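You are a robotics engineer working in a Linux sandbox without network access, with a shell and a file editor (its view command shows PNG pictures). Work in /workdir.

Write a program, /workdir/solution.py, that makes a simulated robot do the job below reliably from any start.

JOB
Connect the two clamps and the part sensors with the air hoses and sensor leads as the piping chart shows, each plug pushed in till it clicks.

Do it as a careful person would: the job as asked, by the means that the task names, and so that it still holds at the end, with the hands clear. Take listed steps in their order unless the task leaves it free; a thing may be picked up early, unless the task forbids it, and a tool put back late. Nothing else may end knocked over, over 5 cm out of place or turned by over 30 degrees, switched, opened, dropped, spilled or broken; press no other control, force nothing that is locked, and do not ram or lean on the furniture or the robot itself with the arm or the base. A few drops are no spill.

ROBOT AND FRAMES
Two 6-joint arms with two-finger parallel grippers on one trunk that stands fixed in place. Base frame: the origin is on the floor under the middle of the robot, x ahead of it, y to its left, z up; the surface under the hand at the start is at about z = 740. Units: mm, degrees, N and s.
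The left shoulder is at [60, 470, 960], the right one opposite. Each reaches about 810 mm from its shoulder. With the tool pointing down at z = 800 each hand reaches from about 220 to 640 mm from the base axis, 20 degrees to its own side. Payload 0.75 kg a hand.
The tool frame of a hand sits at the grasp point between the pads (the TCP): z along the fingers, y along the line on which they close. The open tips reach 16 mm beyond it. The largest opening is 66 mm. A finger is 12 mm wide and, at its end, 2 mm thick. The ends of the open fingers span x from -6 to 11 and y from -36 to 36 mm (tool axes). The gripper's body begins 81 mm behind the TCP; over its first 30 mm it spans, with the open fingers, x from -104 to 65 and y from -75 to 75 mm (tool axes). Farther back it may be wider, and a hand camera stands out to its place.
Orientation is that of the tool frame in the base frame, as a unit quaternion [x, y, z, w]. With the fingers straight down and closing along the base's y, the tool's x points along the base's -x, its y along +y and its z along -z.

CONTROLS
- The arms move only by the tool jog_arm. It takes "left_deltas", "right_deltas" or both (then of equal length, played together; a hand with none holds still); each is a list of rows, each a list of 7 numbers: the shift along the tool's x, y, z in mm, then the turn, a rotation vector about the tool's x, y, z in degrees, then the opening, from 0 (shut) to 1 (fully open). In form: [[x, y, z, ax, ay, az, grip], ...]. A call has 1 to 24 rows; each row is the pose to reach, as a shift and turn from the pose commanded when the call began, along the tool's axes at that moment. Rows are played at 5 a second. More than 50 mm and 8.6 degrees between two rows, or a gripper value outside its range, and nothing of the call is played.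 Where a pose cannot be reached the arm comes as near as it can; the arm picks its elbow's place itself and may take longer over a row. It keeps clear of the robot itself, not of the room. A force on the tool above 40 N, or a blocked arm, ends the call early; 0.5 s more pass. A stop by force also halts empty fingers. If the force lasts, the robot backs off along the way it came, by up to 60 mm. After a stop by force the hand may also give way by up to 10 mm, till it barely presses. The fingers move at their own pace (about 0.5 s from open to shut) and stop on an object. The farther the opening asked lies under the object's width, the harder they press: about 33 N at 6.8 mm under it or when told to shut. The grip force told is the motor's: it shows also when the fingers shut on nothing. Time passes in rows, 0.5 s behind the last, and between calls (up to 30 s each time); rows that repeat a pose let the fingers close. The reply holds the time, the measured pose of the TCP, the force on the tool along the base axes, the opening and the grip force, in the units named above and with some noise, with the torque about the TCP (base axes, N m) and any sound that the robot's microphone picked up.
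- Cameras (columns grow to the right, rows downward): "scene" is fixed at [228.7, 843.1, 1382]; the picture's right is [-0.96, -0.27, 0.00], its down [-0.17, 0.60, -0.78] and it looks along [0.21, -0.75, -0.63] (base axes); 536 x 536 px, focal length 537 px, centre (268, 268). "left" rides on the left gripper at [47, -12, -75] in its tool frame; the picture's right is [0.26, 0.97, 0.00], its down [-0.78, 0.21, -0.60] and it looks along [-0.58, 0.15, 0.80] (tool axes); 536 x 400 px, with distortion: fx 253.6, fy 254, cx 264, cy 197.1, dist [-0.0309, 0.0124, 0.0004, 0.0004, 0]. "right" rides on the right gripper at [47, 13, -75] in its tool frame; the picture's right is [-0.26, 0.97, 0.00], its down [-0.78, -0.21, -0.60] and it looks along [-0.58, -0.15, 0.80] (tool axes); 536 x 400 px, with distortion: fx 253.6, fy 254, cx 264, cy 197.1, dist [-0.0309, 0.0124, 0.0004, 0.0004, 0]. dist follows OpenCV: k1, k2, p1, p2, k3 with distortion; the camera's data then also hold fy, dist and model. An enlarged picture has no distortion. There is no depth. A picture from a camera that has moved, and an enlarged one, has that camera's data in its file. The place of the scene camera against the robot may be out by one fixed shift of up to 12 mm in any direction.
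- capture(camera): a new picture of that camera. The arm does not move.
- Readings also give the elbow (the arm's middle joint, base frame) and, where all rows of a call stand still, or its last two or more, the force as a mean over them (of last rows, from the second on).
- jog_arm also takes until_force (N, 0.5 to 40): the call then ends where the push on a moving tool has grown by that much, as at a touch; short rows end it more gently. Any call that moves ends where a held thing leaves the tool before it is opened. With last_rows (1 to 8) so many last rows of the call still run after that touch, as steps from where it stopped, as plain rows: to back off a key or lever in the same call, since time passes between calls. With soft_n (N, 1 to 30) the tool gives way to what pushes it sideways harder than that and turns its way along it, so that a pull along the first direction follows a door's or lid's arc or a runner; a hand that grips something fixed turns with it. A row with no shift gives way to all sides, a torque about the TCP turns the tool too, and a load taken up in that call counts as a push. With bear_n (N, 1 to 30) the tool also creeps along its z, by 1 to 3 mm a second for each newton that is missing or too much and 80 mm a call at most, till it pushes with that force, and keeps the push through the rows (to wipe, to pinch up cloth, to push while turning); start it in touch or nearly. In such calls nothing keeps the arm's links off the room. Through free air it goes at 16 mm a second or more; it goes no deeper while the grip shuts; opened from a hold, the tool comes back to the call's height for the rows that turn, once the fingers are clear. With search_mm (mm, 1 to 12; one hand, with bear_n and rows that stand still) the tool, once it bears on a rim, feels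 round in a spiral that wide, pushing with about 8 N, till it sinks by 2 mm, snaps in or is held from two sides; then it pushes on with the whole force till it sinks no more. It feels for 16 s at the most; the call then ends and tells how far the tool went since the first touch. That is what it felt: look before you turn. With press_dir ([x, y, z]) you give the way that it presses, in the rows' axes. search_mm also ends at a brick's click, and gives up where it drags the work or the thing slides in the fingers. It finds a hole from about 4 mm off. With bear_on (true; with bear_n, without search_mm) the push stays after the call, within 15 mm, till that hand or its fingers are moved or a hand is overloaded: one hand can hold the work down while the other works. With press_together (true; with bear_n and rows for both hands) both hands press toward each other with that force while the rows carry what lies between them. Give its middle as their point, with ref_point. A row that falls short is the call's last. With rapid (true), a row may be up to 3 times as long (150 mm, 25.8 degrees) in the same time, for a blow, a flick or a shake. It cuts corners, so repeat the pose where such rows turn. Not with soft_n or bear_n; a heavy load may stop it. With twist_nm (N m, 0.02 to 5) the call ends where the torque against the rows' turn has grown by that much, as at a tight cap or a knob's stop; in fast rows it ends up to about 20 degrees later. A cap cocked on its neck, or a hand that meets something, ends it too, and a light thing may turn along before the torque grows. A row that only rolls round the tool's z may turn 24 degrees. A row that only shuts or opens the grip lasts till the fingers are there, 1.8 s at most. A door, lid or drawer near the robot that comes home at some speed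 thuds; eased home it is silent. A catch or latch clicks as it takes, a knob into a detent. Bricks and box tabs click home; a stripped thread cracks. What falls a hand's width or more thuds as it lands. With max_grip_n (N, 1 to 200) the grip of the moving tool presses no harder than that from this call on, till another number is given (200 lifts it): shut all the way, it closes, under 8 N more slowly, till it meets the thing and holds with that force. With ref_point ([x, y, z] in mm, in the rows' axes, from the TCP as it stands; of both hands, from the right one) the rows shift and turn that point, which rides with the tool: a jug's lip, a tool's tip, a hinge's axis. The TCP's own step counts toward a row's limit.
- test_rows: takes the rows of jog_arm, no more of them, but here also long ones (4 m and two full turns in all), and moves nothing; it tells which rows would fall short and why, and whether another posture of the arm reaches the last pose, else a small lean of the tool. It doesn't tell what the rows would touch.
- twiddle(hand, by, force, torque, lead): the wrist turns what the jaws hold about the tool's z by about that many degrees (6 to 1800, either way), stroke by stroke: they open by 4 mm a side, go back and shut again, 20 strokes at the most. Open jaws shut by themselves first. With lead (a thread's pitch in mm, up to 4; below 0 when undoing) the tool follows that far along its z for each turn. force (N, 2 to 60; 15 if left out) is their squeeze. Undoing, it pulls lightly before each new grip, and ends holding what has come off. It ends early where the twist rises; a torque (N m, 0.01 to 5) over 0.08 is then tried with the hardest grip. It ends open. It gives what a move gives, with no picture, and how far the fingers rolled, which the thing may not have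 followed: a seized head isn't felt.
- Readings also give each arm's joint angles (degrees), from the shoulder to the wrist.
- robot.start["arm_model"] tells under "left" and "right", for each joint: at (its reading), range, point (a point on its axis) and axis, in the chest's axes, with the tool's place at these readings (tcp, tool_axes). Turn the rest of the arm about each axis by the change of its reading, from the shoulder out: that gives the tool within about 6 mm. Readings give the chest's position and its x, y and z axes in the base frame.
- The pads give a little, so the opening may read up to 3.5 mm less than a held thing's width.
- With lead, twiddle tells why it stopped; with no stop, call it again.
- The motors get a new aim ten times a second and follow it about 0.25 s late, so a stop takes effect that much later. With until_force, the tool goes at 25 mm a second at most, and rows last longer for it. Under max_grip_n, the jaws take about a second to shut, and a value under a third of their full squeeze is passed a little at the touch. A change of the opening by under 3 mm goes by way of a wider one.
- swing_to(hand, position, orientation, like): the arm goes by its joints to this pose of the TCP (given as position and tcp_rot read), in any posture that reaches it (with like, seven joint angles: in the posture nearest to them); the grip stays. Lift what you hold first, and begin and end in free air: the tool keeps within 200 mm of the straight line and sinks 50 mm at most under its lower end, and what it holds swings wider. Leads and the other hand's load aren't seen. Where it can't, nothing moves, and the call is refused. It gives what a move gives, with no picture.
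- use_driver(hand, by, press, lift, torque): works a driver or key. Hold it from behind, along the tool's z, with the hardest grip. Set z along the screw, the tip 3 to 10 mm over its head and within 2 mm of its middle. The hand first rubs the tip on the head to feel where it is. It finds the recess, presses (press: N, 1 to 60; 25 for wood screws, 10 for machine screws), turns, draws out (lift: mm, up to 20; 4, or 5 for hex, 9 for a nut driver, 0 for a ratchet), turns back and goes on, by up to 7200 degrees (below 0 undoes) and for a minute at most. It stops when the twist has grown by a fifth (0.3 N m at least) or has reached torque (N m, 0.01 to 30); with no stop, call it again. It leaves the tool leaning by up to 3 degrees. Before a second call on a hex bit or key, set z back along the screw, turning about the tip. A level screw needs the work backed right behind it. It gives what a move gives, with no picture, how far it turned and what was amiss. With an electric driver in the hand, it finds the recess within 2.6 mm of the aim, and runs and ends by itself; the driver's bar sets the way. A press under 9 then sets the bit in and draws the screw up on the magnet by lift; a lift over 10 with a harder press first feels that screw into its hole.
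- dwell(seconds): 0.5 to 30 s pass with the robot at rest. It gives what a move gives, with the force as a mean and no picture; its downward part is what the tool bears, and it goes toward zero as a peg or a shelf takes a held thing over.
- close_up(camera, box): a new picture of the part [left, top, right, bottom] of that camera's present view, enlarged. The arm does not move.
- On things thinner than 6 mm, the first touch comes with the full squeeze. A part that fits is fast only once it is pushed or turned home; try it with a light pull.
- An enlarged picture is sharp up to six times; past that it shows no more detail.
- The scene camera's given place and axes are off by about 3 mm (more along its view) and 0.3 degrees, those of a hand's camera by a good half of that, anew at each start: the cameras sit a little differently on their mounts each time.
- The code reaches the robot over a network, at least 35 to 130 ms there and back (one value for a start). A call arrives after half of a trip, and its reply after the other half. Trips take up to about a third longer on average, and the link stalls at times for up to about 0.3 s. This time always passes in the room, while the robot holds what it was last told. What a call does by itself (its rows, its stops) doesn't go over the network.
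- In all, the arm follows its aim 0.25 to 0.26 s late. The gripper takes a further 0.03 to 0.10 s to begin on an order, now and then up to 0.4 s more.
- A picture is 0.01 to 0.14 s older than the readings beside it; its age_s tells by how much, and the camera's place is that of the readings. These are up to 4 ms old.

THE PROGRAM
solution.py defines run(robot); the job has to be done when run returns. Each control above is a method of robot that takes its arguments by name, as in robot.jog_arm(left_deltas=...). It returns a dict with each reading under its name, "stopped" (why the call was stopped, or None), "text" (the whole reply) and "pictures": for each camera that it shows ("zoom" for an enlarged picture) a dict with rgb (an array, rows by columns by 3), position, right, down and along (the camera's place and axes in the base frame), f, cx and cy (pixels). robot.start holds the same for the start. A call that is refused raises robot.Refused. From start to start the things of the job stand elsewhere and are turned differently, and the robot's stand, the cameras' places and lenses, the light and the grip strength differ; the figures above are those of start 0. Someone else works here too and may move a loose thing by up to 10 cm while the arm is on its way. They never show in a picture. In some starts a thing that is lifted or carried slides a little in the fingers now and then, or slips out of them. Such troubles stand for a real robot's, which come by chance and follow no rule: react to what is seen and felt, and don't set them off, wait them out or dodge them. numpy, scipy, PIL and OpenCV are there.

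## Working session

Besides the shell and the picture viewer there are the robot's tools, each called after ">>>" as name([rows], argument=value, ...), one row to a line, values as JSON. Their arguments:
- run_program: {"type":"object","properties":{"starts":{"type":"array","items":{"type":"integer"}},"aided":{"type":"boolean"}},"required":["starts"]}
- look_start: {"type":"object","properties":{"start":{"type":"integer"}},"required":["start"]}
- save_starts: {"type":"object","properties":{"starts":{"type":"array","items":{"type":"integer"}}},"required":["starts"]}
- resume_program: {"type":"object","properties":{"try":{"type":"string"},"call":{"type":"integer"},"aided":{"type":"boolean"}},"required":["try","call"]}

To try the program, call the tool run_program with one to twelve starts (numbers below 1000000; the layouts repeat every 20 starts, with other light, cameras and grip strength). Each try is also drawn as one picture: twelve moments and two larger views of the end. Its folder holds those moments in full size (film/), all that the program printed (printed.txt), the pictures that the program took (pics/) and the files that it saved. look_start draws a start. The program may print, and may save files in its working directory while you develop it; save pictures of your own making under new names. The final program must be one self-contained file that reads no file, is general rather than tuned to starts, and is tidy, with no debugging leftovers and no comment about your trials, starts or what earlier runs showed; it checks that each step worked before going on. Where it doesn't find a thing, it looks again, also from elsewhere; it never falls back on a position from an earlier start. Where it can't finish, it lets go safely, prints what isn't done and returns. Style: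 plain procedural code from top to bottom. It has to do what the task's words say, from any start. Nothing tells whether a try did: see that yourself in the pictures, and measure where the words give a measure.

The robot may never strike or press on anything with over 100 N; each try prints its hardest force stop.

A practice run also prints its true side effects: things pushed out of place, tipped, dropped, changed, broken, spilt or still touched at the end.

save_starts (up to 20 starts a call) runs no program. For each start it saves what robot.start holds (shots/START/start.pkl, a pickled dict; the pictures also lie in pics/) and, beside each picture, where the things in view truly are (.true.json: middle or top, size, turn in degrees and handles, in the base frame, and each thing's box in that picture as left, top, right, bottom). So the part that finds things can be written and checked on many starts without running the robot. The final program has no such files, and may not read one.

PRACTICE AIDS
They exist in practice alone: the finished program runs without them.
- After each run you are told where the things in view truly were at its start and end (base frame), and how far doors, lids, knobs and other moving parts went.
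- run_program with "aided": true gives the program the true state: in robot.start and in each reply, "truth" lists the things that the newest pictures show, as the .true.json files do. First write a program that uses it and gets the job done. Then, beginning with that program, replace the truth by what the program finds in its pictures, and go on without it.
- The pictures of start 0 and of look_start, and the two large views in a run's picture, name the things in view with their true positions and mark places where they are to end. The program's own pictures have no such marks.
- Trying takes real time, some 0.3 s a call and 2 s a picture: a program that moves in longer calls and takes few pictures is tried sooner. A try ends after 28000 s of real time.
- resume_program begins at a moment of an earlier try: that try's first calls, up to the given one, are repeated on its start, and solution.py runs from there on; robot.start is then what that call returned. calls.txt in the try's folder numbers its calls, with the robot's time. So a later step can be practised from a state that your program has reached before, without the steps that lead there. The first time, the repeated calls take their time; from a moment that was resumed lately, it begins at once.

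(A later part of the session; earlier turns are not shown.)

View /workdir/tmp/a.png

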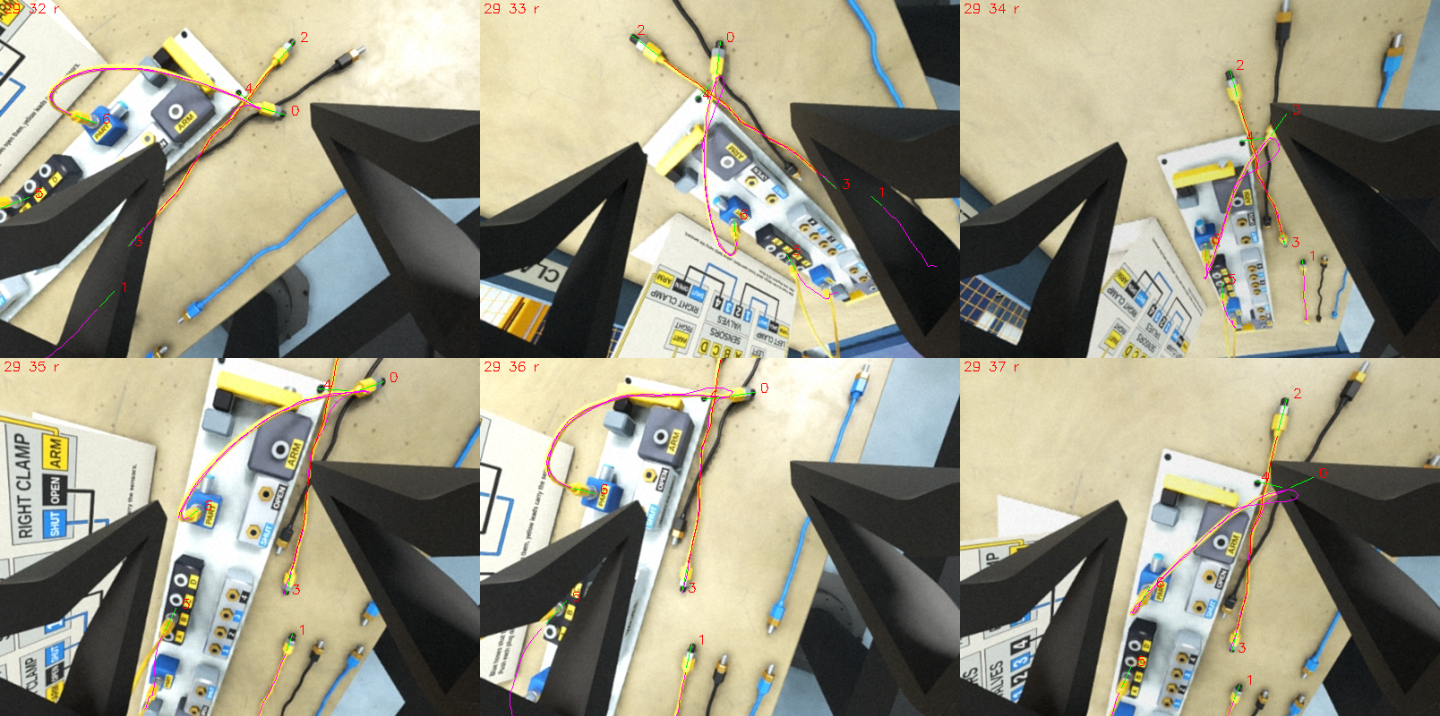

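```bash
cd /workdir; ls; ls runs | tail -15; wc -l dev/src/*.py; cat solution.py
```

```text
dev
pics
runs
shots
solution.py
start0
tmp
024_start14
024_start17
024_start2
024_start3
024_start8
025_start21
025_start25
025_start26
025_start29
025_start30
025_start32
025_start35
025_start36
025_start38
025_start39
  105 dev/src/10_head.py
  226 dev/src/20_arm.py
  111 dev/src/30_view.py
  156 dev/src/40_plate.py
  161 dev/src/50_travel.py
  147 dev/src/55_shapes.py
  239 dev/src/60_plugs.py
  326 dev/src/70_handle.py
  238 dev/src/90_run.py
 1709 total
import sys; sys.path.insert(0,'/workdir/dev')
from dbg import *
def run(robot): full(robot,3600)
```

```bash
cd /workdir; cat dev/src/10_head.py dev/src/20_arm.py dev/src/30_view.py
```

```text
"""Pipes the clamp test plate: finds each line, takes its plugs one by one and clicks them into their sockets."""
from types import SimpleNamespace

import cv2
import numpy as np
from scipy.spatial.distance import cdist
from scipy.spatial.transform import Rotation

X, Y, Z = np.eye(3)
TABLE = 740.0
SIDES = {"left": 1, "right": -1}

# The piping chart: side of the plate, colour of the line, socket at the device, socket at the middle block.
CHART = [
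    ("left", "yellow", "left PART", "B"), ("right", "yellow", "right PART", "C"),
    ("left", "yellow", "left ARM", "A"), ("right", "yellow", "right ARM", "D"),
    ("left", "blue", "left SHUT", "1"), ("right", "blue", "right SHUT", "3"),
    ("left", "black", "left OPEN", "2"), ("right", "black", "right OPEN", "4"),
]

# The plate in its own frame: x away from the robot, y to the left, z up from the table.
SOCKET_TOP, LABEL_TOP = 52.0, 44.85
SOCKETS = {
    "1": (-40, 54), "2": (-40, 18), "3": (-40, -18), "4": (-40, -54),
    "A": (40, 54), "B": (40, 18), "C": (40, -18), "D": (40, -54),
    "left SHUT": (-40, 157), "left OPEN": (-40, 210), "left ARM": (-40, 265), "left PART": (40, 162),
    "right SHUT": (-40, -157), "right OPEN": (-40, -210), "right ARM": (-40, -265), "right PART": (40, -162),
}
SOCKET_COLOUR = {socket: line[1] for line in CHART for socket in line[2:]}
BLOCKS = [  # x from, x to, |y| from, |y| to, top
    (-75, 75, 0, 360, 7), (-68, -22, 0, 76, 46), (12, 58, 0, 76, 46), (-68, -22, 136, 231, 46),
    (-68, -10, 231, 305, 46), (-50, 55, 307, 325, 50), (22, 58, 262, 307, 46), (12, 58, 141, 208, 46),
    (120, 300, 0, 450, 220),
]
LANES = np.arange(-240, -134, 5)  # depths between the table's edge and the plate at which a line may be laid
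STAND = (-300, 191, -900, 900, 838)


class Trouble(Exception):
    """A step did not work."""


class NotFound(Trouble):
    """A search has shown nothing that can be taken."""


# ---------------------------------------------------------------- geometry

def length(v):
    return np.linalg.norm(v, axis=-1)


def unit(v):
    return v / (length(v)[..., None] + 1e-12)


def turn(vector):
    vector = np.asarray(vector, float)
    return Rotation.from_rotvec(vector.reshape(-1, 3)).as_matrix().reshape(vector.shape + (3,))


def turn_vector(matrix):
    return Rotation.from_matrix(matrix.reshape(-1, 3, 3)).as_rotvec().reshape(matrix.shape[:-1])


def pose(rotation, position):
    frame = np.zeros(np.broadcast_shapes(np.shape(rotation)[:-2], np.shape(position)[:-1]) + (4, 4))
    frame[..., :3, :3], frame[..., :3, 3], frame[..., 3, 3] = rotation, position, 1
    return frame


def shifted(frame, shift):
    return pose(frame[..., :3, :3], frame[..., :3, 3] + shift)


def inverse(frame):
    return np.linalg.inv(frame)


def apply(frame, points):
    return points @ frame[:3, :3].T + frame[:3, 3]


def twist(frame):
    return np.concatenate([turn_vector(frame[..., :3, :3]), frame[..., :3, 3]], -1)


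def untwist(vector):
    return pose(turn(vector[..., :3]), vector[..., 3:])


def across(axis):
    """Two unit vectors square to the axis and to each other; the first is the upper one."""
    level = unit(np.cross(axis, Z + 1e-3 * X))
    return np.cross(level, axis), level


def attitude(heading, lean):
    """The tool pointing down, leant by so many degrees towards a heading."""
    return turn(np.radians(heading) * Z) @ turn(np.radians(180 - lean) * Y)


def median(values):
    return float(np.median(values)) if np.size(values) else 0.0


# ---------------------------------------------------------------- arms

JOINTS = [0, 1, 3, 4, 5, 6]
AXES = np.array([Z, Y, Y, Z, Y, Z])
LINKS = np.array([[0, 0, 0], [59.55, 0, 300], [0, 0, 300], [0, 0, 0], [0, 0, 0], [0, 0, 199.7]])
PLAY = np.radians([0.27, 0.15, 0.2, 0.2, 0.15, 0.3])  # about how far friction lets each joint trail its command
STICK = np.radians([0, 1.3, 0.9, 0, 0, 0])  # how much farther, for each metre of the hand's lever about the joint
DROOP = np.radians([0, 2.6, 1.7, 6, 2, 0])  # how far each joint sinks from its command, for each metre of that lever
GIVE = 1e-3 / np.array([80, 250, 210, 70, 160, 20])  # how far each joint yields, in radians per N mm
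FULL_OPENING = 66.0


def new_arm(start, name):
    """An arm's state. Its errors are six joint offsets, four sags and the twist of the camera's mount.

    Its order is the posture last commanded, or None where that is not known. Bias and play correct its slack.
    """
    model = start["arm_model"][name]
    signs = np.array([1, 1, 1, 1, 1, 1]) if model["axis"][0][2] > 0 else np.array([-1, 1, 1, -1, 1, -1])
    return SimpleNamespace(
        name=name, signs=signs, shoulder=np.add(model["point"][1], start["chest position"]),
        limits=np.sort(np.radians(model["range"])[JOINTS] * signs[:, None]), errors=np.zeros(16),
        order=None, bias=np.zeros(6), play=np.ones(6), sides=np.zeros(6), opening=FULL_OPENING, gains=np.ones(3),
        calibrated=False, held=None)


def chain(arm, q):
    """The tool's pose, and a point on the axis of each joint with that axis."""
    turns = turn(q[..., None] * AXES)
    rotation, point = np.eye(3), arm.shoulder + 0 * q[..., :3]
    points, axes = [], []
    for joint in range(6):
        rotation = rotation @ turns[..., joint, :, :]
        points.append(point)
        axes.append(rotation @ AXES[joint])
        point = point + rotation @ LINKS[joint]
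    return pose(rotation, point), np.stack(points, -2), np.stack(axes, -2)


def forward(arm, q):
    return chain(arm, q)[0]


def backward(arm, tool, branch):
    """Joint angles for tool poses with the wrist bent one way or the other, and the room left to the limits."""
    to_wrist = tool[..., :3, 3] - LINKS[5, 2] * tool[..., :3, 2] - arm.shoulder
    yaw = np.arctan2(to_wrist[..., 1], to_wrist[..., 0])
    reach, upper, fore = length(to_wrist), length(LINKS[1]), LINKS[2, 2]
    slope = np.arccos(to_wrist[..., 2] / reach)
    rise = np.arccos(np.clip((upper ** 2 + reach ** 2 - fore ** 2) / (2 * upper * reach), -1, 1))
    fall = np.arccos(np.clip((fore ** 2 + reach ** 2 - upper ** 2) / (2 * fore * reach), -1, 1))
    shoulder, forearm = slope - rise - np.arctan2(LINKS[1, 0], LINKS[1, 2]), slope + fall
    wrist = np.swapaxes(turn(yaw[..., None] * Z) @ turn(forearm[..., None] * Y), -1, -2) @ tool[..., :3, :3]
    q = np.stack([yaw, shoulder, forearm - shoulder,
                  np.arctan2(branch * wrist[..., 1, 2], branch * wrist[..., 0, 2]),
                  branch * np.arccos(np.clip(wrist[..., 2, 2], -1, 1)),
                  np.arctan2(branch * wrist[..., 2, 1], -branch * wrist[..., 2, 0])], -1)
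    room = np.degrees(np.minimum(q - arm.limits[:, 0], arm.limits[:, 1] - q)).min(-1)
    return q, np.minimum(room, (upper + fore - 4 - reach) / 2)


def within_limits(arm, q):
    return np.clip(q, arm.limits[:, 0] + 0.002, arm.limits[:, 1] - 0.002)


def polish(arm, q, goal, joints=6, rounds=8, damping=100):
    """Joint angles near q for the goal, or as near to it as the limits allow; with three joints, for its position."""
    for _ in range(rounds):
        tool, points, axes = chain(arm, q)
        rates = np.concatenate([np.cross(axes, tool[..., None, :3, 3] - points), 200 * axes], -1)[..., :joints]
        swing = turn_vector(goal[..., :3, :3] @ np.swapaxes(tool[..., :3, :3], -1, -2))
        miss = np.concatenate([goal[..., :3, 3] - tool[..., :3, 3], 200 * swing], -1)[..., :joints, None]
        onward = q + 1e-3 * np.sign(rates @ miss)[..., 0]
        rates = rates * ((within_limits(arm, onward) == onward) & (np.arange(6) < joints))[..., None]
        brake = (damping + 150 * length(miss[..., 0]))[..., None, None] * np.eye(6)
        change = np.linalg.solve(rates @ np.swapaxes(rates, -1, -2) + brake, rates @ miss)
        q = within_limits(arm, q + np.clip(change[..., 0], -0.3, 0.3))
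    return q


def levers(arm, q):
    """The lever of the hand's weight about each joint, in metres."""
    tool, points, axes = chain(arm, q)
    weight_at = tool[..., None, :3, 3] - 120 * tool[..., None, :3, 2]
    return (np.cross(weight_at - points, -Z) * axes).sum(-1) / 1000


def joint_error(arm, q, errors):
    """How far the joints truly stand from their readings."""
    return errors[:6] + levers(arm, q) * np.r_[0, errors[6:10], 0]


def slack(arm, q):
    """The commands that leave the joints where they are: their middle from the readings, and half their range."""
    lever = levers(arm, q)
    return arm.bias - DROOP * lever, arm.play * (PLAY + STICK * np.abs(lever))


def take_reply(cell, reply):
    """Keeps the newest readings: q is the joints as read, true_q and tool are the best guess of the truth."""
    cell.reply = reply
    for name, arm in cell.arms.items():
        read = pose(Rotation.from_quat(reply[name + "_tcp_rot"]).as_matrix(), reply[name + "_position"])
        arm.q = polish(arm, np.radians(reply[name + "_joint angles"])[JOINTS] * arm.signs, read, 6, 1, 2e4)
        arm.true_q = arm.q + joint_error(arm, arm.q, arm.errors)
        arm.tool = forward(arm, arm.true_q)
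        arm.width = reply[name + "_opening"]
    return reply


def command(cell, arm, order, control, **arguments):
    """One call that moves an arm and, if all goes well, leaves it commanded to that posture."""
    try:
        reply = take_reply(cell, control(**arguments))
    except cell.robot.Refused as refusal:
        raise Trouble(f"a move was refused: {refusal}")
    cell.sounds += str(reply.get("heard"))
    arm.order = None if reply["stopped"] else order
    if reply["stopped"]:
        raise Trouble(f"the {arm.name} arm was stopped: {reply['stopped']}")
    if arm.held is not None and arm.width < 11:
        arm.held = None
        raise Trouble("the plug has slipped out of the fingers")


def swing(cell, arm, order):
    """Commands a posture outright."""
    tool = forward(arm, order)
    command(cell, arm, order, cell.robot.swing_to, hand=arm.name, position=tool[:3, 3].tolist(),
            orientation=Rotation.from_matrix(tool[:3, :3]).as_quat().tolist(),
            like=np.insert(np.degrees(order) * arm.signs, 2, 0).tolist())


def known_order(cell, arm):
    """The posture that is commanded. Where that is not known, the arm is told to stay where it is."""
    if arm.order is None:
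        order = within_limits(arm, arm.q + slack(arm, arm.q)[0])
        try:
            swing(cell, arm, order)
        except Trouble:
            arm.order = order
    return arm.order


def jog(cell, arm, orders):
    """Commands these postures in turn by rows, with more rows between those that lie too far apart."""
    path = [known_order(cell, arm)]
    for order in orders:
        step = twist(inverse(forward(arm, path[-1])) @ forward(arm, order))
        parts = int(max(length(step[3:]) / 47, np.degrees(length(step[:3])) / 8)) + 1
        path += list(np.linspace(path[-1], order, parts + 1)[1:])
    for first in range(1, len(path), 24):
        part = np.array(path[first:first + 24])
        steps = twist(inverse(forward(arm, arm.order)) @ forward(arm, part))
        rows = np.c_[steps[:, 3:], np.degrees(steps[:, :3]), np.full(len(steps), arm.opening / FULL_OPENING)]
        command(cell, arm, part[-1], cell.robot.jog_arm, **{arm.name + "_deltas": rows.tolist()})


def play(cell, arm, orders):
    """Commands these postures in turn. Rows cannot lead through a straight wrist, so there the arm swings."""
    orders = within_limits(arm, orders)
    orders = np.vstack([orders[:-1][np.abs(orders[:-1, 4]) > 0.08], orders[-1]])
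    bends = np.r_[known_order(cell, arm)[4], orders[:, 4]]
    done = 0
    for at in np.flatnonzero(bends[1:] * bends[:-1] < 0.012):
        jog(cell, arm, orders[done:at])
        swing(cell, arm, orders[at])
        done = at + 1
    jog(cell, arm, orders[done:])


def set_opening(cell, arm, opening):
    arm.opening = opening
    jog(cell, arm, [known_order(cell, arm)] * 2)


def joint_path(arm, begin, end, count=40):
    """From one posture to another: the wrist's joints turn evenly while the TCP keeps to the straight line."""
    share = np.linspace(0, 1, count + 1)[1:, None]
    first, last = forward(arm, np.array([begin, end]))[:, :3, 3]
    return polish(arm, begin + share * (end - begin), pose(np.eye(3), first + share * (last - first)), 3, 4)


def follow(cell, arm, wanted, gain, free):
    """Plays rows that bring the joints' readings to those wanted; a move through free air teaches their slack."""
    order = known_order(cell, arm)
    path = np.vstack([arm.q, wanted])
    middles, halves = slack(arm, path)
    sides = [np.clip((order - arm.q - middles[0]) / halves[0], -1, 1)]
    for change, half in zip(np.diff(path, axis=0), halves):
        sides.append(np.clip(sides[-1] + gain * change / half, -1, 1))
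    play(cell, arm, (path + middles + np.array(sides) * halves)[1:])
    if np.abs(wanted[-1] - arm.q).max() > 0.12:
        arm.order = None
        raise Trouble(f"the {arm.name} arm did not get to its place")
    side, ways = sides[-1], np.abs(wanted - path[0]).max(0)
    turned = (np.abs(side) == 1) & (ways > 0)
    if free:
        miss = np.clip(wanted[-1] - arm.q, -0.02, 0.02) * turned
        miss -= np.clip(0.4 * miss, -0.002, 0.002)
        widen = miss * (side == -arm.sides) * (ways.max() < 0.1) / 2
        arm.play = np.clip(arm.play * (1 + side * widen / halves[-1]), 0.4, 2)
        arm.bias = np.clip(arm.bias + miss - widen, -0.04, 0.04)
    arm.sides = np.where(turned, side, arm.sides)


def drive(cell, arm, postures, pace=40.0, free=True):
    """Moves through the postures at so many mm a row, easing out at the end."""
    stops = [arm.true_q] + list(postures)
    path = np.vstack([stops[0]] + [joint_path(arm, a, b) for a, b in zip(stops, stops[1:])])
    steps = twist(inverse(forward(arm, path[:-1])) @ forward(arm, path[1:]))
    cost = np.maximum.reduce([length(steps[:, 3:]) / pace, np.degrees(length(steps[:, :3])) / 7,
                              np.degrees(np.abs(np.diff(path, axis=0))).max(1) / 14])
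    done = np.r_[0, np.cumsum(cost + 1e-9)]
    brake = min(done[-1], 0.6)
    marks = np.r_[np.linspace(0, done[-1] - brake, int(np.ceil(done[-1] - brake)) + 1)[1:],
                  done[-1] - brake * np.array([0.45, 0.15, 0])]
    wanted = np.stack([np.interp(marks, done, joint) for joint in path.T], 1)
    follow(cell, arm, wanted - joint_error(arm, wanted, arm.errors), 6, free)


def nudge(cell, arm, tool, pace=12.0, free=True):
    """A short straight move."""
    drive(cell, arm, [polish(arm, arm.true_q, tool)], pace, free)


# ---------------------------------------------------------------- pictures

# Outlines of the fully open fingers in the left hand's picture, as slopes of the rays; the right one is mirrored.
FINGER_OUTLINES = [[(-1.2, -0.28), (-0.305, -0.335), (-0.295, -0.2), (-0.8, 0.73), (-1.0, 0.9), (-1.2, 0.9)],
                   [(0.34, -0.18), (1.2, 0.23), (1.2, 0.9), (0.45, 0.9), (0.27, -0.075)]]


def pixels(view, points):
    """Where points, given in the camera's frame, show in its picture."""
    slope = points[..., :2] / np.maximum(points[..., 2:], 5)
    square = np.minimum((slope ** 2).sum(-1, keepdims=True), 3)
    return slope * (1 + view.bend[0] * square + view.bend[1] * square ** 2) * view.focal + view.centre


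def project(view, points):
    return pixels(view, apply(inverse(view.pose), points))


def rays(view, spots):
    """Directions, in the base frame, of the rays through these pixels."""
    slope = bent = (spots - view.centre) / view.focal
    for _ in range(3):
        square = (slope ** 2).sum(-1, keepdims=True)
        slope = bent / (1 + view.bend[0] * square + view.bend[1] * square ** 2)
    return unit(np.concatenate([slope, np.ones_like(square)], -1)) @ view.pose[:3, :3].T


def sample(image, spots):
    """The image at these pixels, zero outside it."""
    flat = spots.reshape(-1, 2).astype(np.float32)
    count = len(flat)
    flat = np.pad(flat, ((0, 1024 - count % 1024), (0, 0))).reshape(-1, 1024, 2)
    values = cv2.remap(image, flat, None, cv2.INTER_LINEAR).reshape((-1,) + image.shape[2:])
    return values[:count].reshape(spots.shape[:-1] + image.shape[2:])


def fill_hull(image, view, points, value):
    """Fills the part of the image that the hull of these points covers, if they lie ahead of the camera."""
    if apply(inverse(view.pose), points)[:, 2].min() > 20:
        corners = project(view, points).clip(-2000, 2000).round().astype(np.int32)
        cv2.fillConvexPoly(image, cv2.convexHull(corners), value)


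def blur(image, sigma):
    return cv2.GaussianBlur(image, (0, 0), sigma)


def camera_pose(arm, q, mount, errors):
    return forward(arm, q + joint_error(arm, q, errors)) @ mount @ untwist(errors[10:])


def take_view(cell, arm, box=None):
    """A picture from the arm's camera, whole or enlarged, with the camera's pose and the part free of fingers."""
    if box is None:
        picture = take_reply(cell, {**cell.reply, **cell.robot.capture(camera=arm.name)})["pictures"][arm.name]
    else:
        picture = take_reply(cell, {**cell.reply, **cell.robot.close_up(camera=arm.name, box=box)})["pictures"]["zoom"]
    axes = Rotation.from_matrix(np.array([picture["right"], picture["down"], picture["along"]]).T).as_matrix()
    view = SimpleNamespace(
        arm=arm, q=arm.q, mount=inverse(forward(arm, arm.q)) @ pose(axes, picture["position"]),
        rgb=picture["rgb"].astype(np.float32), focal=np.array([picture["f"], picture.get("fy", picture["f"])]),
        centre=np.array([picture["cx"], picture["cy"]]) - 0.5, bend=picture.get("dist", np.zeros(2)))
    view.pose = camera_pose(arm, view.q, view.mount, arm.errors)
    view.free = np.zeros(view.rgb.shape[:2], np.float32)
    view.free[4:-4, 4:-4] = 1
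    for outline in FINGER_OUTLINES if arm.width > FULL_OPENING - 5 else []:
        corners = pixels(view, 100 * np.c_[np.array(outline) * [SIDES[arm.name], 1], np.ones(len(outline))])
        cv2.fillPoly(view.free, [corners.round().astype(np.int32)], 0)
    return view


def looking_at(arm, point, rotation, distance):
    """The tool pose from which the camera has the point in the middle of its picture."""
    side = SIDES[arm.name]
    camera, along = np.array([47, -12.6 * side, -75]), np.array([-0.576, 0.152 * side, 0.803])
    return pose(rotation, point - rotation @ (camera + distance * along))


def edge_rates(view, points, normals):
    """How points in the camera's frame move along normals in the picture, per twist of the points."""
    depth = np.maximum(points[:, 2], 5)
    rate = np.c_[normals, -(normals * points[:, :2]).sum(1) / depth] * (view.focal[0] / depth)[:, None]
    return np.c_[np.cross(points, rate), rate]


def edge_normals(view, points, tangents):
    spots = pixels(view, points)
    along = unit(pixels(view, points + 0.5 * tangents) - spots)
    return spots, np.c_[-along[:, 1], along[:, 0]]


def best_peaks(strength, offsets, reach, least, enough):
    """In each row, the offset of the strong peak nearest to the middle, and whether there is one."""
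    before, middle, after = strength[:, :-2], strength[:, 1:-1], strength[:, 2:]
    worth = np.minimum(middle, enough) + 0.05 * middle
    worth = worth * ((middle >= before) & (middle > after) & (middle > least)) * np.exp(-0.5 * (offsets[1:-1] / reach) ** 2)
    at = np.arange(len(strength)), worth.argmax(1)
    fraction = 0.5 * (before[at] - after[at]) / (before[at] - 2 * middle[at] + after[at] - 1e-9)
    return offsets[1:-1][at[1]] + np.clip(fraction, -1, 1), worth[at] > 0


def robust_step(rates, misses, weights, reach, prior, drift):
    """The step that best explains the misses, heeding less those that do not agree, and the misses' information."""
    step = np.zeros(len(prior))
    for scale in reach / np.array([2, 3, 4, 5]):
        trust = weights / (1 + ((misses - rates @ step) / scale) ** 2) ** 2 / max(scale, 1) ** 2
        information = rates.T @ (rates * trust[:, None])
        step = np.linalg.solve(information + prior, rates.T @ (trust * misses) - prior @ drift)
    return step, information
```

```bash
cd /workdir; cat dev/src/40_plate.py dev/src/50_travel.py
```

```text
# ---------------------------------------------------------------- the plate, and the arms' errors against it

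CHANNEL = {"yellow": 0, "blue": 1, "black": 2}
ERROR_SPREAD = np.r_[np.radians([3] * 6 + [1.5] * 4 + [0.25] * 3), [1.5] * 3]


def plate_edges():
    """Points on the rims of the labels and holes, the rims' directions there, and the channel that shows them."""
    points, outward, channels = [], [], []
    for name, (x, y) in SOCKETS.items():
        colour = SOCKET_COLOUR[name]
        middle, half = np.array([x - 18.1, y, LABEL_TOP]), 10.8 if len(name) == 1 else 16.9
        for sign in (-1, 1):
            points += [middle + (6 * sign, half * share, 0) for share in np.linspace(-0.85, 0.85, 7)]
            points += [middle + (6 * share, half * sign, 0) for share in np.linspace(-0.7, 0.7, 4)]
            outward += [sign * X] * 7 + [sign * Y] * 4
        ring = turn(np.arange(12)[:, None] * np.pi / 6 * Z) @ X
        points += list((x, y, SOCKET_TOP) + ring * (5.18 if colour == "yellow" else 4.32))
        outward += list(ring)
        channels += [CHANNEL[colour]] * 22 + [CHANNEL["black"]] * 12
    return np.array(points), np.cross(Z, outward), np.array(channels)


PLATE_EDGES = plate_edges()


def contrast(view):
    """Yellowness, blueness and darkness, each against the brightness round about."""
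    red, green, blue = cv2.split(blur(view.rgb * view.arm.gains.astype(np.float32), 0.7))
    bright = np.maximum(np.maximum(red, green), blue)
    return np.dstack([np.minimum(red, green) - blue, blue - red, -bright]) / (blur(bright, 12) + 25)[..., None]


def track_plate(view, maps, camera, reaches, spread):
    """Fits the camera's pose in the plate's frame to the rims; gives it, its information and the rims that fit."""
    points, tangents, channels = PLATE_EDGES
    first = placed = inverse(camera)
    prior = np.diag(np.repeat(spread, 3) ** -2.0)
    for reach in reaches:
        seen = apply(placed, points)
        spots, normals = edge_normals(view, seen, tangents @ placed[:3, :3].T)
        offsets = np.arange(-reach - 2, reach + 3)
        profiles = sample(maps, spots[:, None] + offsets[:, None] * normals[:, None])[np.arange(len(seen)), :, channels]
        misses, found = best_peaks(profiles[:, :-2] - profiles[:, 2:], offsets[1:-1], reach, 0.1, 0.35)
        found &= (seen[:, 2] > 20) & (sample(view.free, spots) > 0.9)
        rates = edge_rates(view, seen, normals)
        step, information = robust_step(rates, misses, found, reach, prior, twist(placed @ inverse(first)))
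        placed = untwist(step) @ placed
    return inverse(placed), information, int((found & (np.abs(misses - rates @ step) < 0.8)).sum())


def slide_plate(view, maps, camera, span):
    """The camera turned so that the plate's rims lie best on the picture, searched over so many pixels."""
    points, tangents, channels = PLATE_EDGES
    placed = inverse(camera)
    spots, normals = edge_normals(view, apply(placed, points), tangents @ placed[:3, :3].T)
    shifts = np.mgrid[-span:span + 1:2, -span:span + 1:2].reshape(2, -1).T
    moved, soft, each = spots[:, None] + shifts, blur(maps, 1.5), np.arange(len(spots))
    rise = (sample(soft, moved - 2.5 * normals[:, None]) - sample(soft, moved + 2.5 * normals[:, None]))[each, :, channels]
    shift = shifts[(np.clip(rise, -0.3, 0.3) * sample(view.free, moved)).sum(0).argmax()]
    middle = np.average(spots, 0, sample(view.free, spots) + 1e-9)
    before, after = rays(view, np.array([middle, middle + shift])) @ view.pose[:3, :3]
    return camera @ pose(turn(np.cross(after, before)), np.zeros(3))


def search_plate(view, maps):
    """The likeliest poses of the camera in the plate's frame, from one picture with a poorly known pose."""
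    marks = [(x - 18, y, CHANNEL[SOCKET_COLOUR[name]]) for name, (x, y) in SOCKETS.items()]
    marks += [(x, y, CHANNEL["black"]) for x, y in SOCKETS.values()] + [(45, 150, 1), (45, -150, 1)]
    marks = np.array(marks)
    spots = np.clip(blur(maps, 1.5) - blur(maps, 5), -0.25, 0.25) * cv2.erode(view.free, np.ones((7, 7)))[..., None]
    x, y = np.meshgrid(np.arange(270, 811, 3.0), np.arange(-660, 661, 3.0), indexing="ij")
    ground = np.dstack([x, y, np.full_like(x, TABLE + 47)])
    rows, columns = len(x) - 80, len(x[0]) - 200
    found = []
    for tilt in np.radians(np.mgrid[-6:7:3, -6:7:3, :1].reshape(3, -1).T):
        camera = pose(turn(tilt) @ view.pose[:3, :3], view.pose[:3, 3])
        flat = sample(spots, pixels(view, apply(inverse(camera), ground)))
        for yaw in np.radians(np.arange(-20, 21, 2)):
            cells = (marks[:, :2] @ turn(yaw * Z)[:2, :2].T / 3).round().astype(int).clip([-40, -100], [40, 100]) + (40, 100)
            score = sum(flat[i:i + rows, j:j + columns, channel] for (i, j), channel in zip(cells, marks[:, 2]))
            i, j = np.unravel_index(score.argmax(), score.shape)
            found.append((score[i, j], inverse(pose(turn(yaw * Z), ground[i + 40, j + 100] - 47 * Z)) @ camera))
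    return [camera for _, camera in sorted(found, key=lambda item: -item[0])[:10]]


def plate_pose(place):
    return pose(turn(place[3] * Z), place[:3])


def calibrate(cell):
    """Fits the plate's place and the errors of both arms to all the sightings of the plate."""
    arms = list(cell.arms.values())
    groups = [[np.array(column) for column in zip(*cell.sightings[arm.name])] for arm in arms]
    spread = np.r_[300, 300, 1.5, 1, ERROR_SPREAD, ERROR_SPREAD]
    usual = np.r_[540, 0, TABLE, np.zeros(33)]

    def misses(guess):
        parts = []
        for arm, errors, group in zip(arms, guess[4:].reshape(2, 16), groups):
            if group:
                q, mount, seen, weight = group
                miss = twist(inverse(plate_pose(guess[:4]) @ seen) @ camera_pose(arm, q, mount, errors))
                parts.append((weight @ miss[..., None])[..., 0])
        return np.vstack(parts)

    guess = np.r_[cell.place, arms[0].errors, arms[1].errors]
    for scale in (1000, 10, 4, 4):
        miss = misses(guess)
        rates = np.array([(misses(guess + step) - miss).ravel() * 1e4 for step in np.diag(spread) * 1e-4])
        trust = np.repeat(1 / (1 + (length(miss) / scale) ** 2), 6)
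        guess = guess - spread * np.linalg.solve((rates * trust) @ rates.T + np.eye(36),
                                                 (rates * trust) @ miss.ravel() + (guess - usual) / spread)
    cell.place, cell.plate = guess[:4], plate_pose(guess[:4])
    arms[0].errors, arms[1].errors = guess[4:].reshape(2, 16)
    take_reply(cell, cell.reply)


def sight_plate(cell, view):
    """Looks for the plate in a picture. Where it shows, learns from it and sets the picture's pose by it."""
    arm, maps = view.arm, contrast(view)
    if not cell.sightings[arm.name]:
        guesses, reaches, spread = search_plate(view, maps), (8, 5, 3, 2, 2), (0.06, 20)
    elif not arm.calibrated:
        guesses = [slide_plate(view, maps, inverse(cell.plate) @ view.pose, 30)]
        reaches, spread = (8, 5, 3, 2, 2), (0.04, 12)
    else:
        guesses, reaches, spread = [inverse(cell.plate) @ view.pose], (9, 5, 3, 2, 2), (0.01, 3)
    fits = [track_plate(view, maps, guess, reaches, spread) for guess in guesses]
    camera, information, view.rims = max(fits, key=lambda fit: fit[2])
    if view.rims < (40 if arm.calibrated else 110):
        return False
    doubt = np.linalg.inv(information + 1e-6 * np.eye(6)) + np.diag(np.repeat([0.0025, 0.7], 3) ** 2)
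    if not any(cell.sightings.values()):
        plate = view.pose @ inverse(camera)
        cell.place = np.r_[plate[:2, 3], TABLE, np.arctan2(plate[1, 0], plate[0, 0])]
    cell.sightings[arm.name].append((view.q, view.mount, camera, np.linalg.cholesky(np.linalg.inv(doubt)).T))
    calibrate(cell)
    view.pose = cell.plate @ camera
    return True


def balance_colours(cell, view):
    """Sets the camera's colour gains so that the table in front of the plate gets its usual colour."""
    ground = np.mgrid[-260:-90:4, -450:450:4, :1].reshape(3, -1).T
    spots = project(view, apply(cell.plate, ground))
    colours = sample(view.rgb, spots)[sample(view.free, spots) > 0.9]
    if len(colours) > 300:
        gains = np.array([1.0, 0.95, 0.76]) / np.median(colours / (colours.sum(1, keepdims=True) + 1), 0)
        view.arm.gains = gains / gains[1]


def socket_point(cell, name):
    return apply(cell.plate, np.r_[SOCKETS[name], SOCKET_TOP])


# ---------------------------------------------------------------- keeping clear, and looking about

HIGH = 1000.0
FINGERTIP = [(-2, 0, 16), (8, 0, 16), (-2, 2, 16), (8, 2, 16)]
FINGER = [(x, y, z) for z, low, high, thick in ((0, -6, 11, 6), (-18, -15, 16, 12), (-36, -24, 21, 18), (-55, -33, 27, 24))
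          for x in (low, high) for y in (0, thick)]
BODY = ([(x, y, z) for x in (-33, 27) for y in (0, 19, 38, 57, 75) for z in (-81, -112)]
        + [(x, y, z) for x, z in ((65, -72), (65, -92), (45, -60), (-104, -96), (-85, -90), (-60, -90), (-104, -125))
           for y in (0, 24)] + [(x, 35, z) for x in (-35, 35) for z in (-150, -200)])


def hand_points(opening):
    """Points on the outside of the hand, the eight on the fingertips first."""
    half = np.vstack([np.array(FINGERTIP + FINGER) + opening / 2 * Y, BODY])
    return np.stack([half, half * [1, -1, 1]], 1).reshape(-1, 3)


def box_gap(points, boxes):
    x, y, z = (points[..., axis, None] for axis in range(3))
    x0, x1, y0, y1, top = np.array(boxes, float).T
    return np.maximum(np.maximum(np.maximum(x0 - x, x - x1), np.maximum(y0 - y, y - y1)), z - top).min(-1)


def free_space(cell, points):
    """Distance from points to the stand, the plate's blocks, the chart and the plugs that are in."""
    boxes = [(x0, x1, *sorted((side * y0, side * y1)), top) for x0, x1, y0, y1, top in BLOCKS for side in (1, -1)]
    for name, (x, y) in SOCKETS.items():
        boxes.append((x - 10, x + 10, y - 10, y + 10, 125 if name in cell.seated else SOCKET_TOP))
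    return np.minimum(box_gap(apply(inverse(cell.plate), points), boxes), box_gap(points, [STAND]))


def clearance(cell, tools, opening):
    """How near the hand comes to fixed things at these poses. The fingertips may brush the table."""
    points = np.einsum("...ij,pj->...pi", tools[..., :3, :3], hand_points(opening)) + tools[..., None, :3, 3]
    height = points[..., 2] - cell.place[2]
    height[..., :24] += 10
    return np.minimum(free_space(cell, points), height).min(-1)


def raised(arm, q, height):
    """The posture with the tool straight above where it is at q, at that height if it is not higher."""
    tool = forward(arm, q)
    for rise in np.linspace(0, max(0.0, height - tool[2, 3]), 5)[1:]:
        higher, room = backward(arm, shifted(tool, rise * Z), np.sign(q[4]))
        if room < 0 or np.abs(higher - q).max() > 0.7:
            higher = polish(arm, q, shifted(tool, rise * Z), 3, 5)
        q = higher
    return q


def travel(cell, arm, goal):
    """Takes the empty hand to a posture: up, across above the lines, and down."""
    for height in HIGH + np.array([-10, 30, 70, 110]):
        up, over = raised(arm, arm.true_q, height), raised(arm, goal, height)
        tools = forward(arm, joint_path(arm, up, over, 20))
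        if (hand_points(arm.opening) @ tools[:, 2, :3].T + tools[:, 2, 3]).min() > HIGH - 45:
            break
    drive(cell, arm, [up, over, goal])


def park(cell, arm):
    """Puts the hand out of the way, high up at its own side."""
    place = np.array([300, SIDES[arm.name] * 500, 1110])
    if length(arm.tool[:3, 3] - place) > 40:
        travel(cell, arm, backward(arm, pose(attitude(0, 0), place), 1)[0])


def make_way(cell, arm):
    cell.last = arm
    for other in cell.arms.values():
        if other is not arm:
            park(cell, other)


def joint_travel(begin, end):
    """A measure of the effort of going from one posture to another, in radians."""
    return np.abs(end - begin).max(-1) + 0.3 * np.abs(end - begin).sum(-1) + 0.7 * (begin[..., 4] * end[..., 4] < 0)


def sight_lines(arm, tools, points):
    """For each tool pose and each point: the way from the camera to it, and how well it would show (0 to 1)."""
    cameras = tools @ arm.mount
    ways = points - cameras[:, None, :3, 3]
    seen = ways @ cameras[:, :3, :3]
    u, v = SIDES[arm.name] * seen[..., 0] / np.maximum(seen[..., 2], 1), seen[..., 1] / np.maximum(seen[..., 2], 1)
    free = (v < np.maximum(-0.36, -0.23 + 0.47 * (u - 0.34)) * (u > -0.28) - 0.36 * (u <= -0.28)) | (
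        (u > -0.26 - 0.54 * np.maximum(v + 0.2, 0)) & (u < 0.24 + 0.18 * np.maximum(v, 0)))
    free &= (np.abs(u) < 0.98) & (np.abs(v) < 0.73)
    return unit(ways), free * np.minimum(1, 340 / length(ways)) ** 2


def viewpoints(cell, arm, points, leans):
    """Postures high over the points that the arm can take, with their sight lines."""
    middle = points.mean(0)[:2] + cell.random.uniform(-30, 30, 2)
    places = np.mgrid[-240:181:60, -320:321:80, :1].reshape(3, -1).T + (*middle, HIGH)
    turns = np.array([attitude(heading, lean) for heading in range(-150, 151, 30) for lean in leans])
    tools = pose(turns[:, None], places[places[:, 0] > 200]).reshape(-1, 4, 4)
    q, room = backward(arm, tools, 1)
    usable = (room > 10) & (q[:, 4] > 0.35)
    return q[usable], *sight_lines(arm, tools[usable], points)


def view_from(cell, arm, q):
    make_way(cell, arm)
    arm.opening = FULL_OPENING
    travel(cell, arm, q)
    return take_view(cell, arm)


def survey(cell, views, count, points, axes):
    """Adds pictures from above to the views, chosen so that lines along the axes at the points show from two places."""
    def broadside(ways):
        return np.minimum(1, length(np.cross(ways, axes)) / 0.8) ** 2

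    choices = [(arm, *viewpoints(cell, arm, points, (-38, -20, 0))) for arm in cell.arms.values()]
    for _ in range(count):
        offers = []
        for arm, q, ways, shows in choices:
            worth, cover = shows ** 2 * broadside(ways), np.zeros(len(points))
            for view in views:
                sights = points - view.pose[:3, 3]
                seen = sample(view.free, project(view, points)) * np.minimum(1, 340 / length(sights)) ** 4
                seen = seen * broadside(unit(sights))
                worth = worth * (1 - seen * np.maximum(0, 1 - length(np.cross(ways, unit(sights))) / 0.3))
                cover += seen
            worth = (worth * 0.5 ** cover).mean(1) / (0.5 ** cover).mean() - 0.025 * joint_travel(arm.true_q, q)
            if len(q):
                offers.append((worth.max() - 0.08 * (arm is not cell.last), arm, q[worth.argmax()]))
        if offers:
            views.append(view_from(cell, *max(offers, key=lambda offer: offer[0])[1:]))
            sight_plate(cell, views[-1])


def learn_arm(cell, arm):
    """Finds the plate with this arm's camera and learns the arm's errors from views of it in varied postures."""
    labels = np.array([(x - 10, y, LABEL_TOP) for x, y in SOCKETS.values()])
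    tried = []
    for _ in range(10):
        q, _, shows = viewpoints(cell, arm, apply(cell.plate, labels), (-38, -15, 10))
        worth = np.minimum(shows.mean(1) / (0.45 if cell.sightings[arm.name] else 1), 1)
        for earlier in tried:
            worth = worth * np.minimum(1, 0.1 + length(q - earlier) / 1.8)
        tried.append(q[(worth - 0.03 * joint_travel(arm.true_q, q)).argmax()])
        view = view_from(cell, arm, tried[-1])
        if sight_plate(cell, view):
            balance_colours(cell, view)
        if len(cell.sightings[arm.name]) == 5:
            break
    if len(cell.sightings[arm.name]) < 3:
        raise Trouble(f"the {arm.name} camera sees too little of the plate")
    arm.calibrated = True


def close_view(cell, arm, point, size):
    """An enlarged picture of so many mm round a point."""
    seen = apply(inverse(arm.tool @ arm.mount), point)
    half = float(np.clip(arm.focal * size / 2 / seen[2], 45, 200))
    u, v = np.clip(arm.focal * seen[:2] / seen[2] + arm.centre, half, (536 - half, 400 - half))
    return take_view(cell, arm, [float(u - half), float(v - half), float(u + half), float(v + half)])
```

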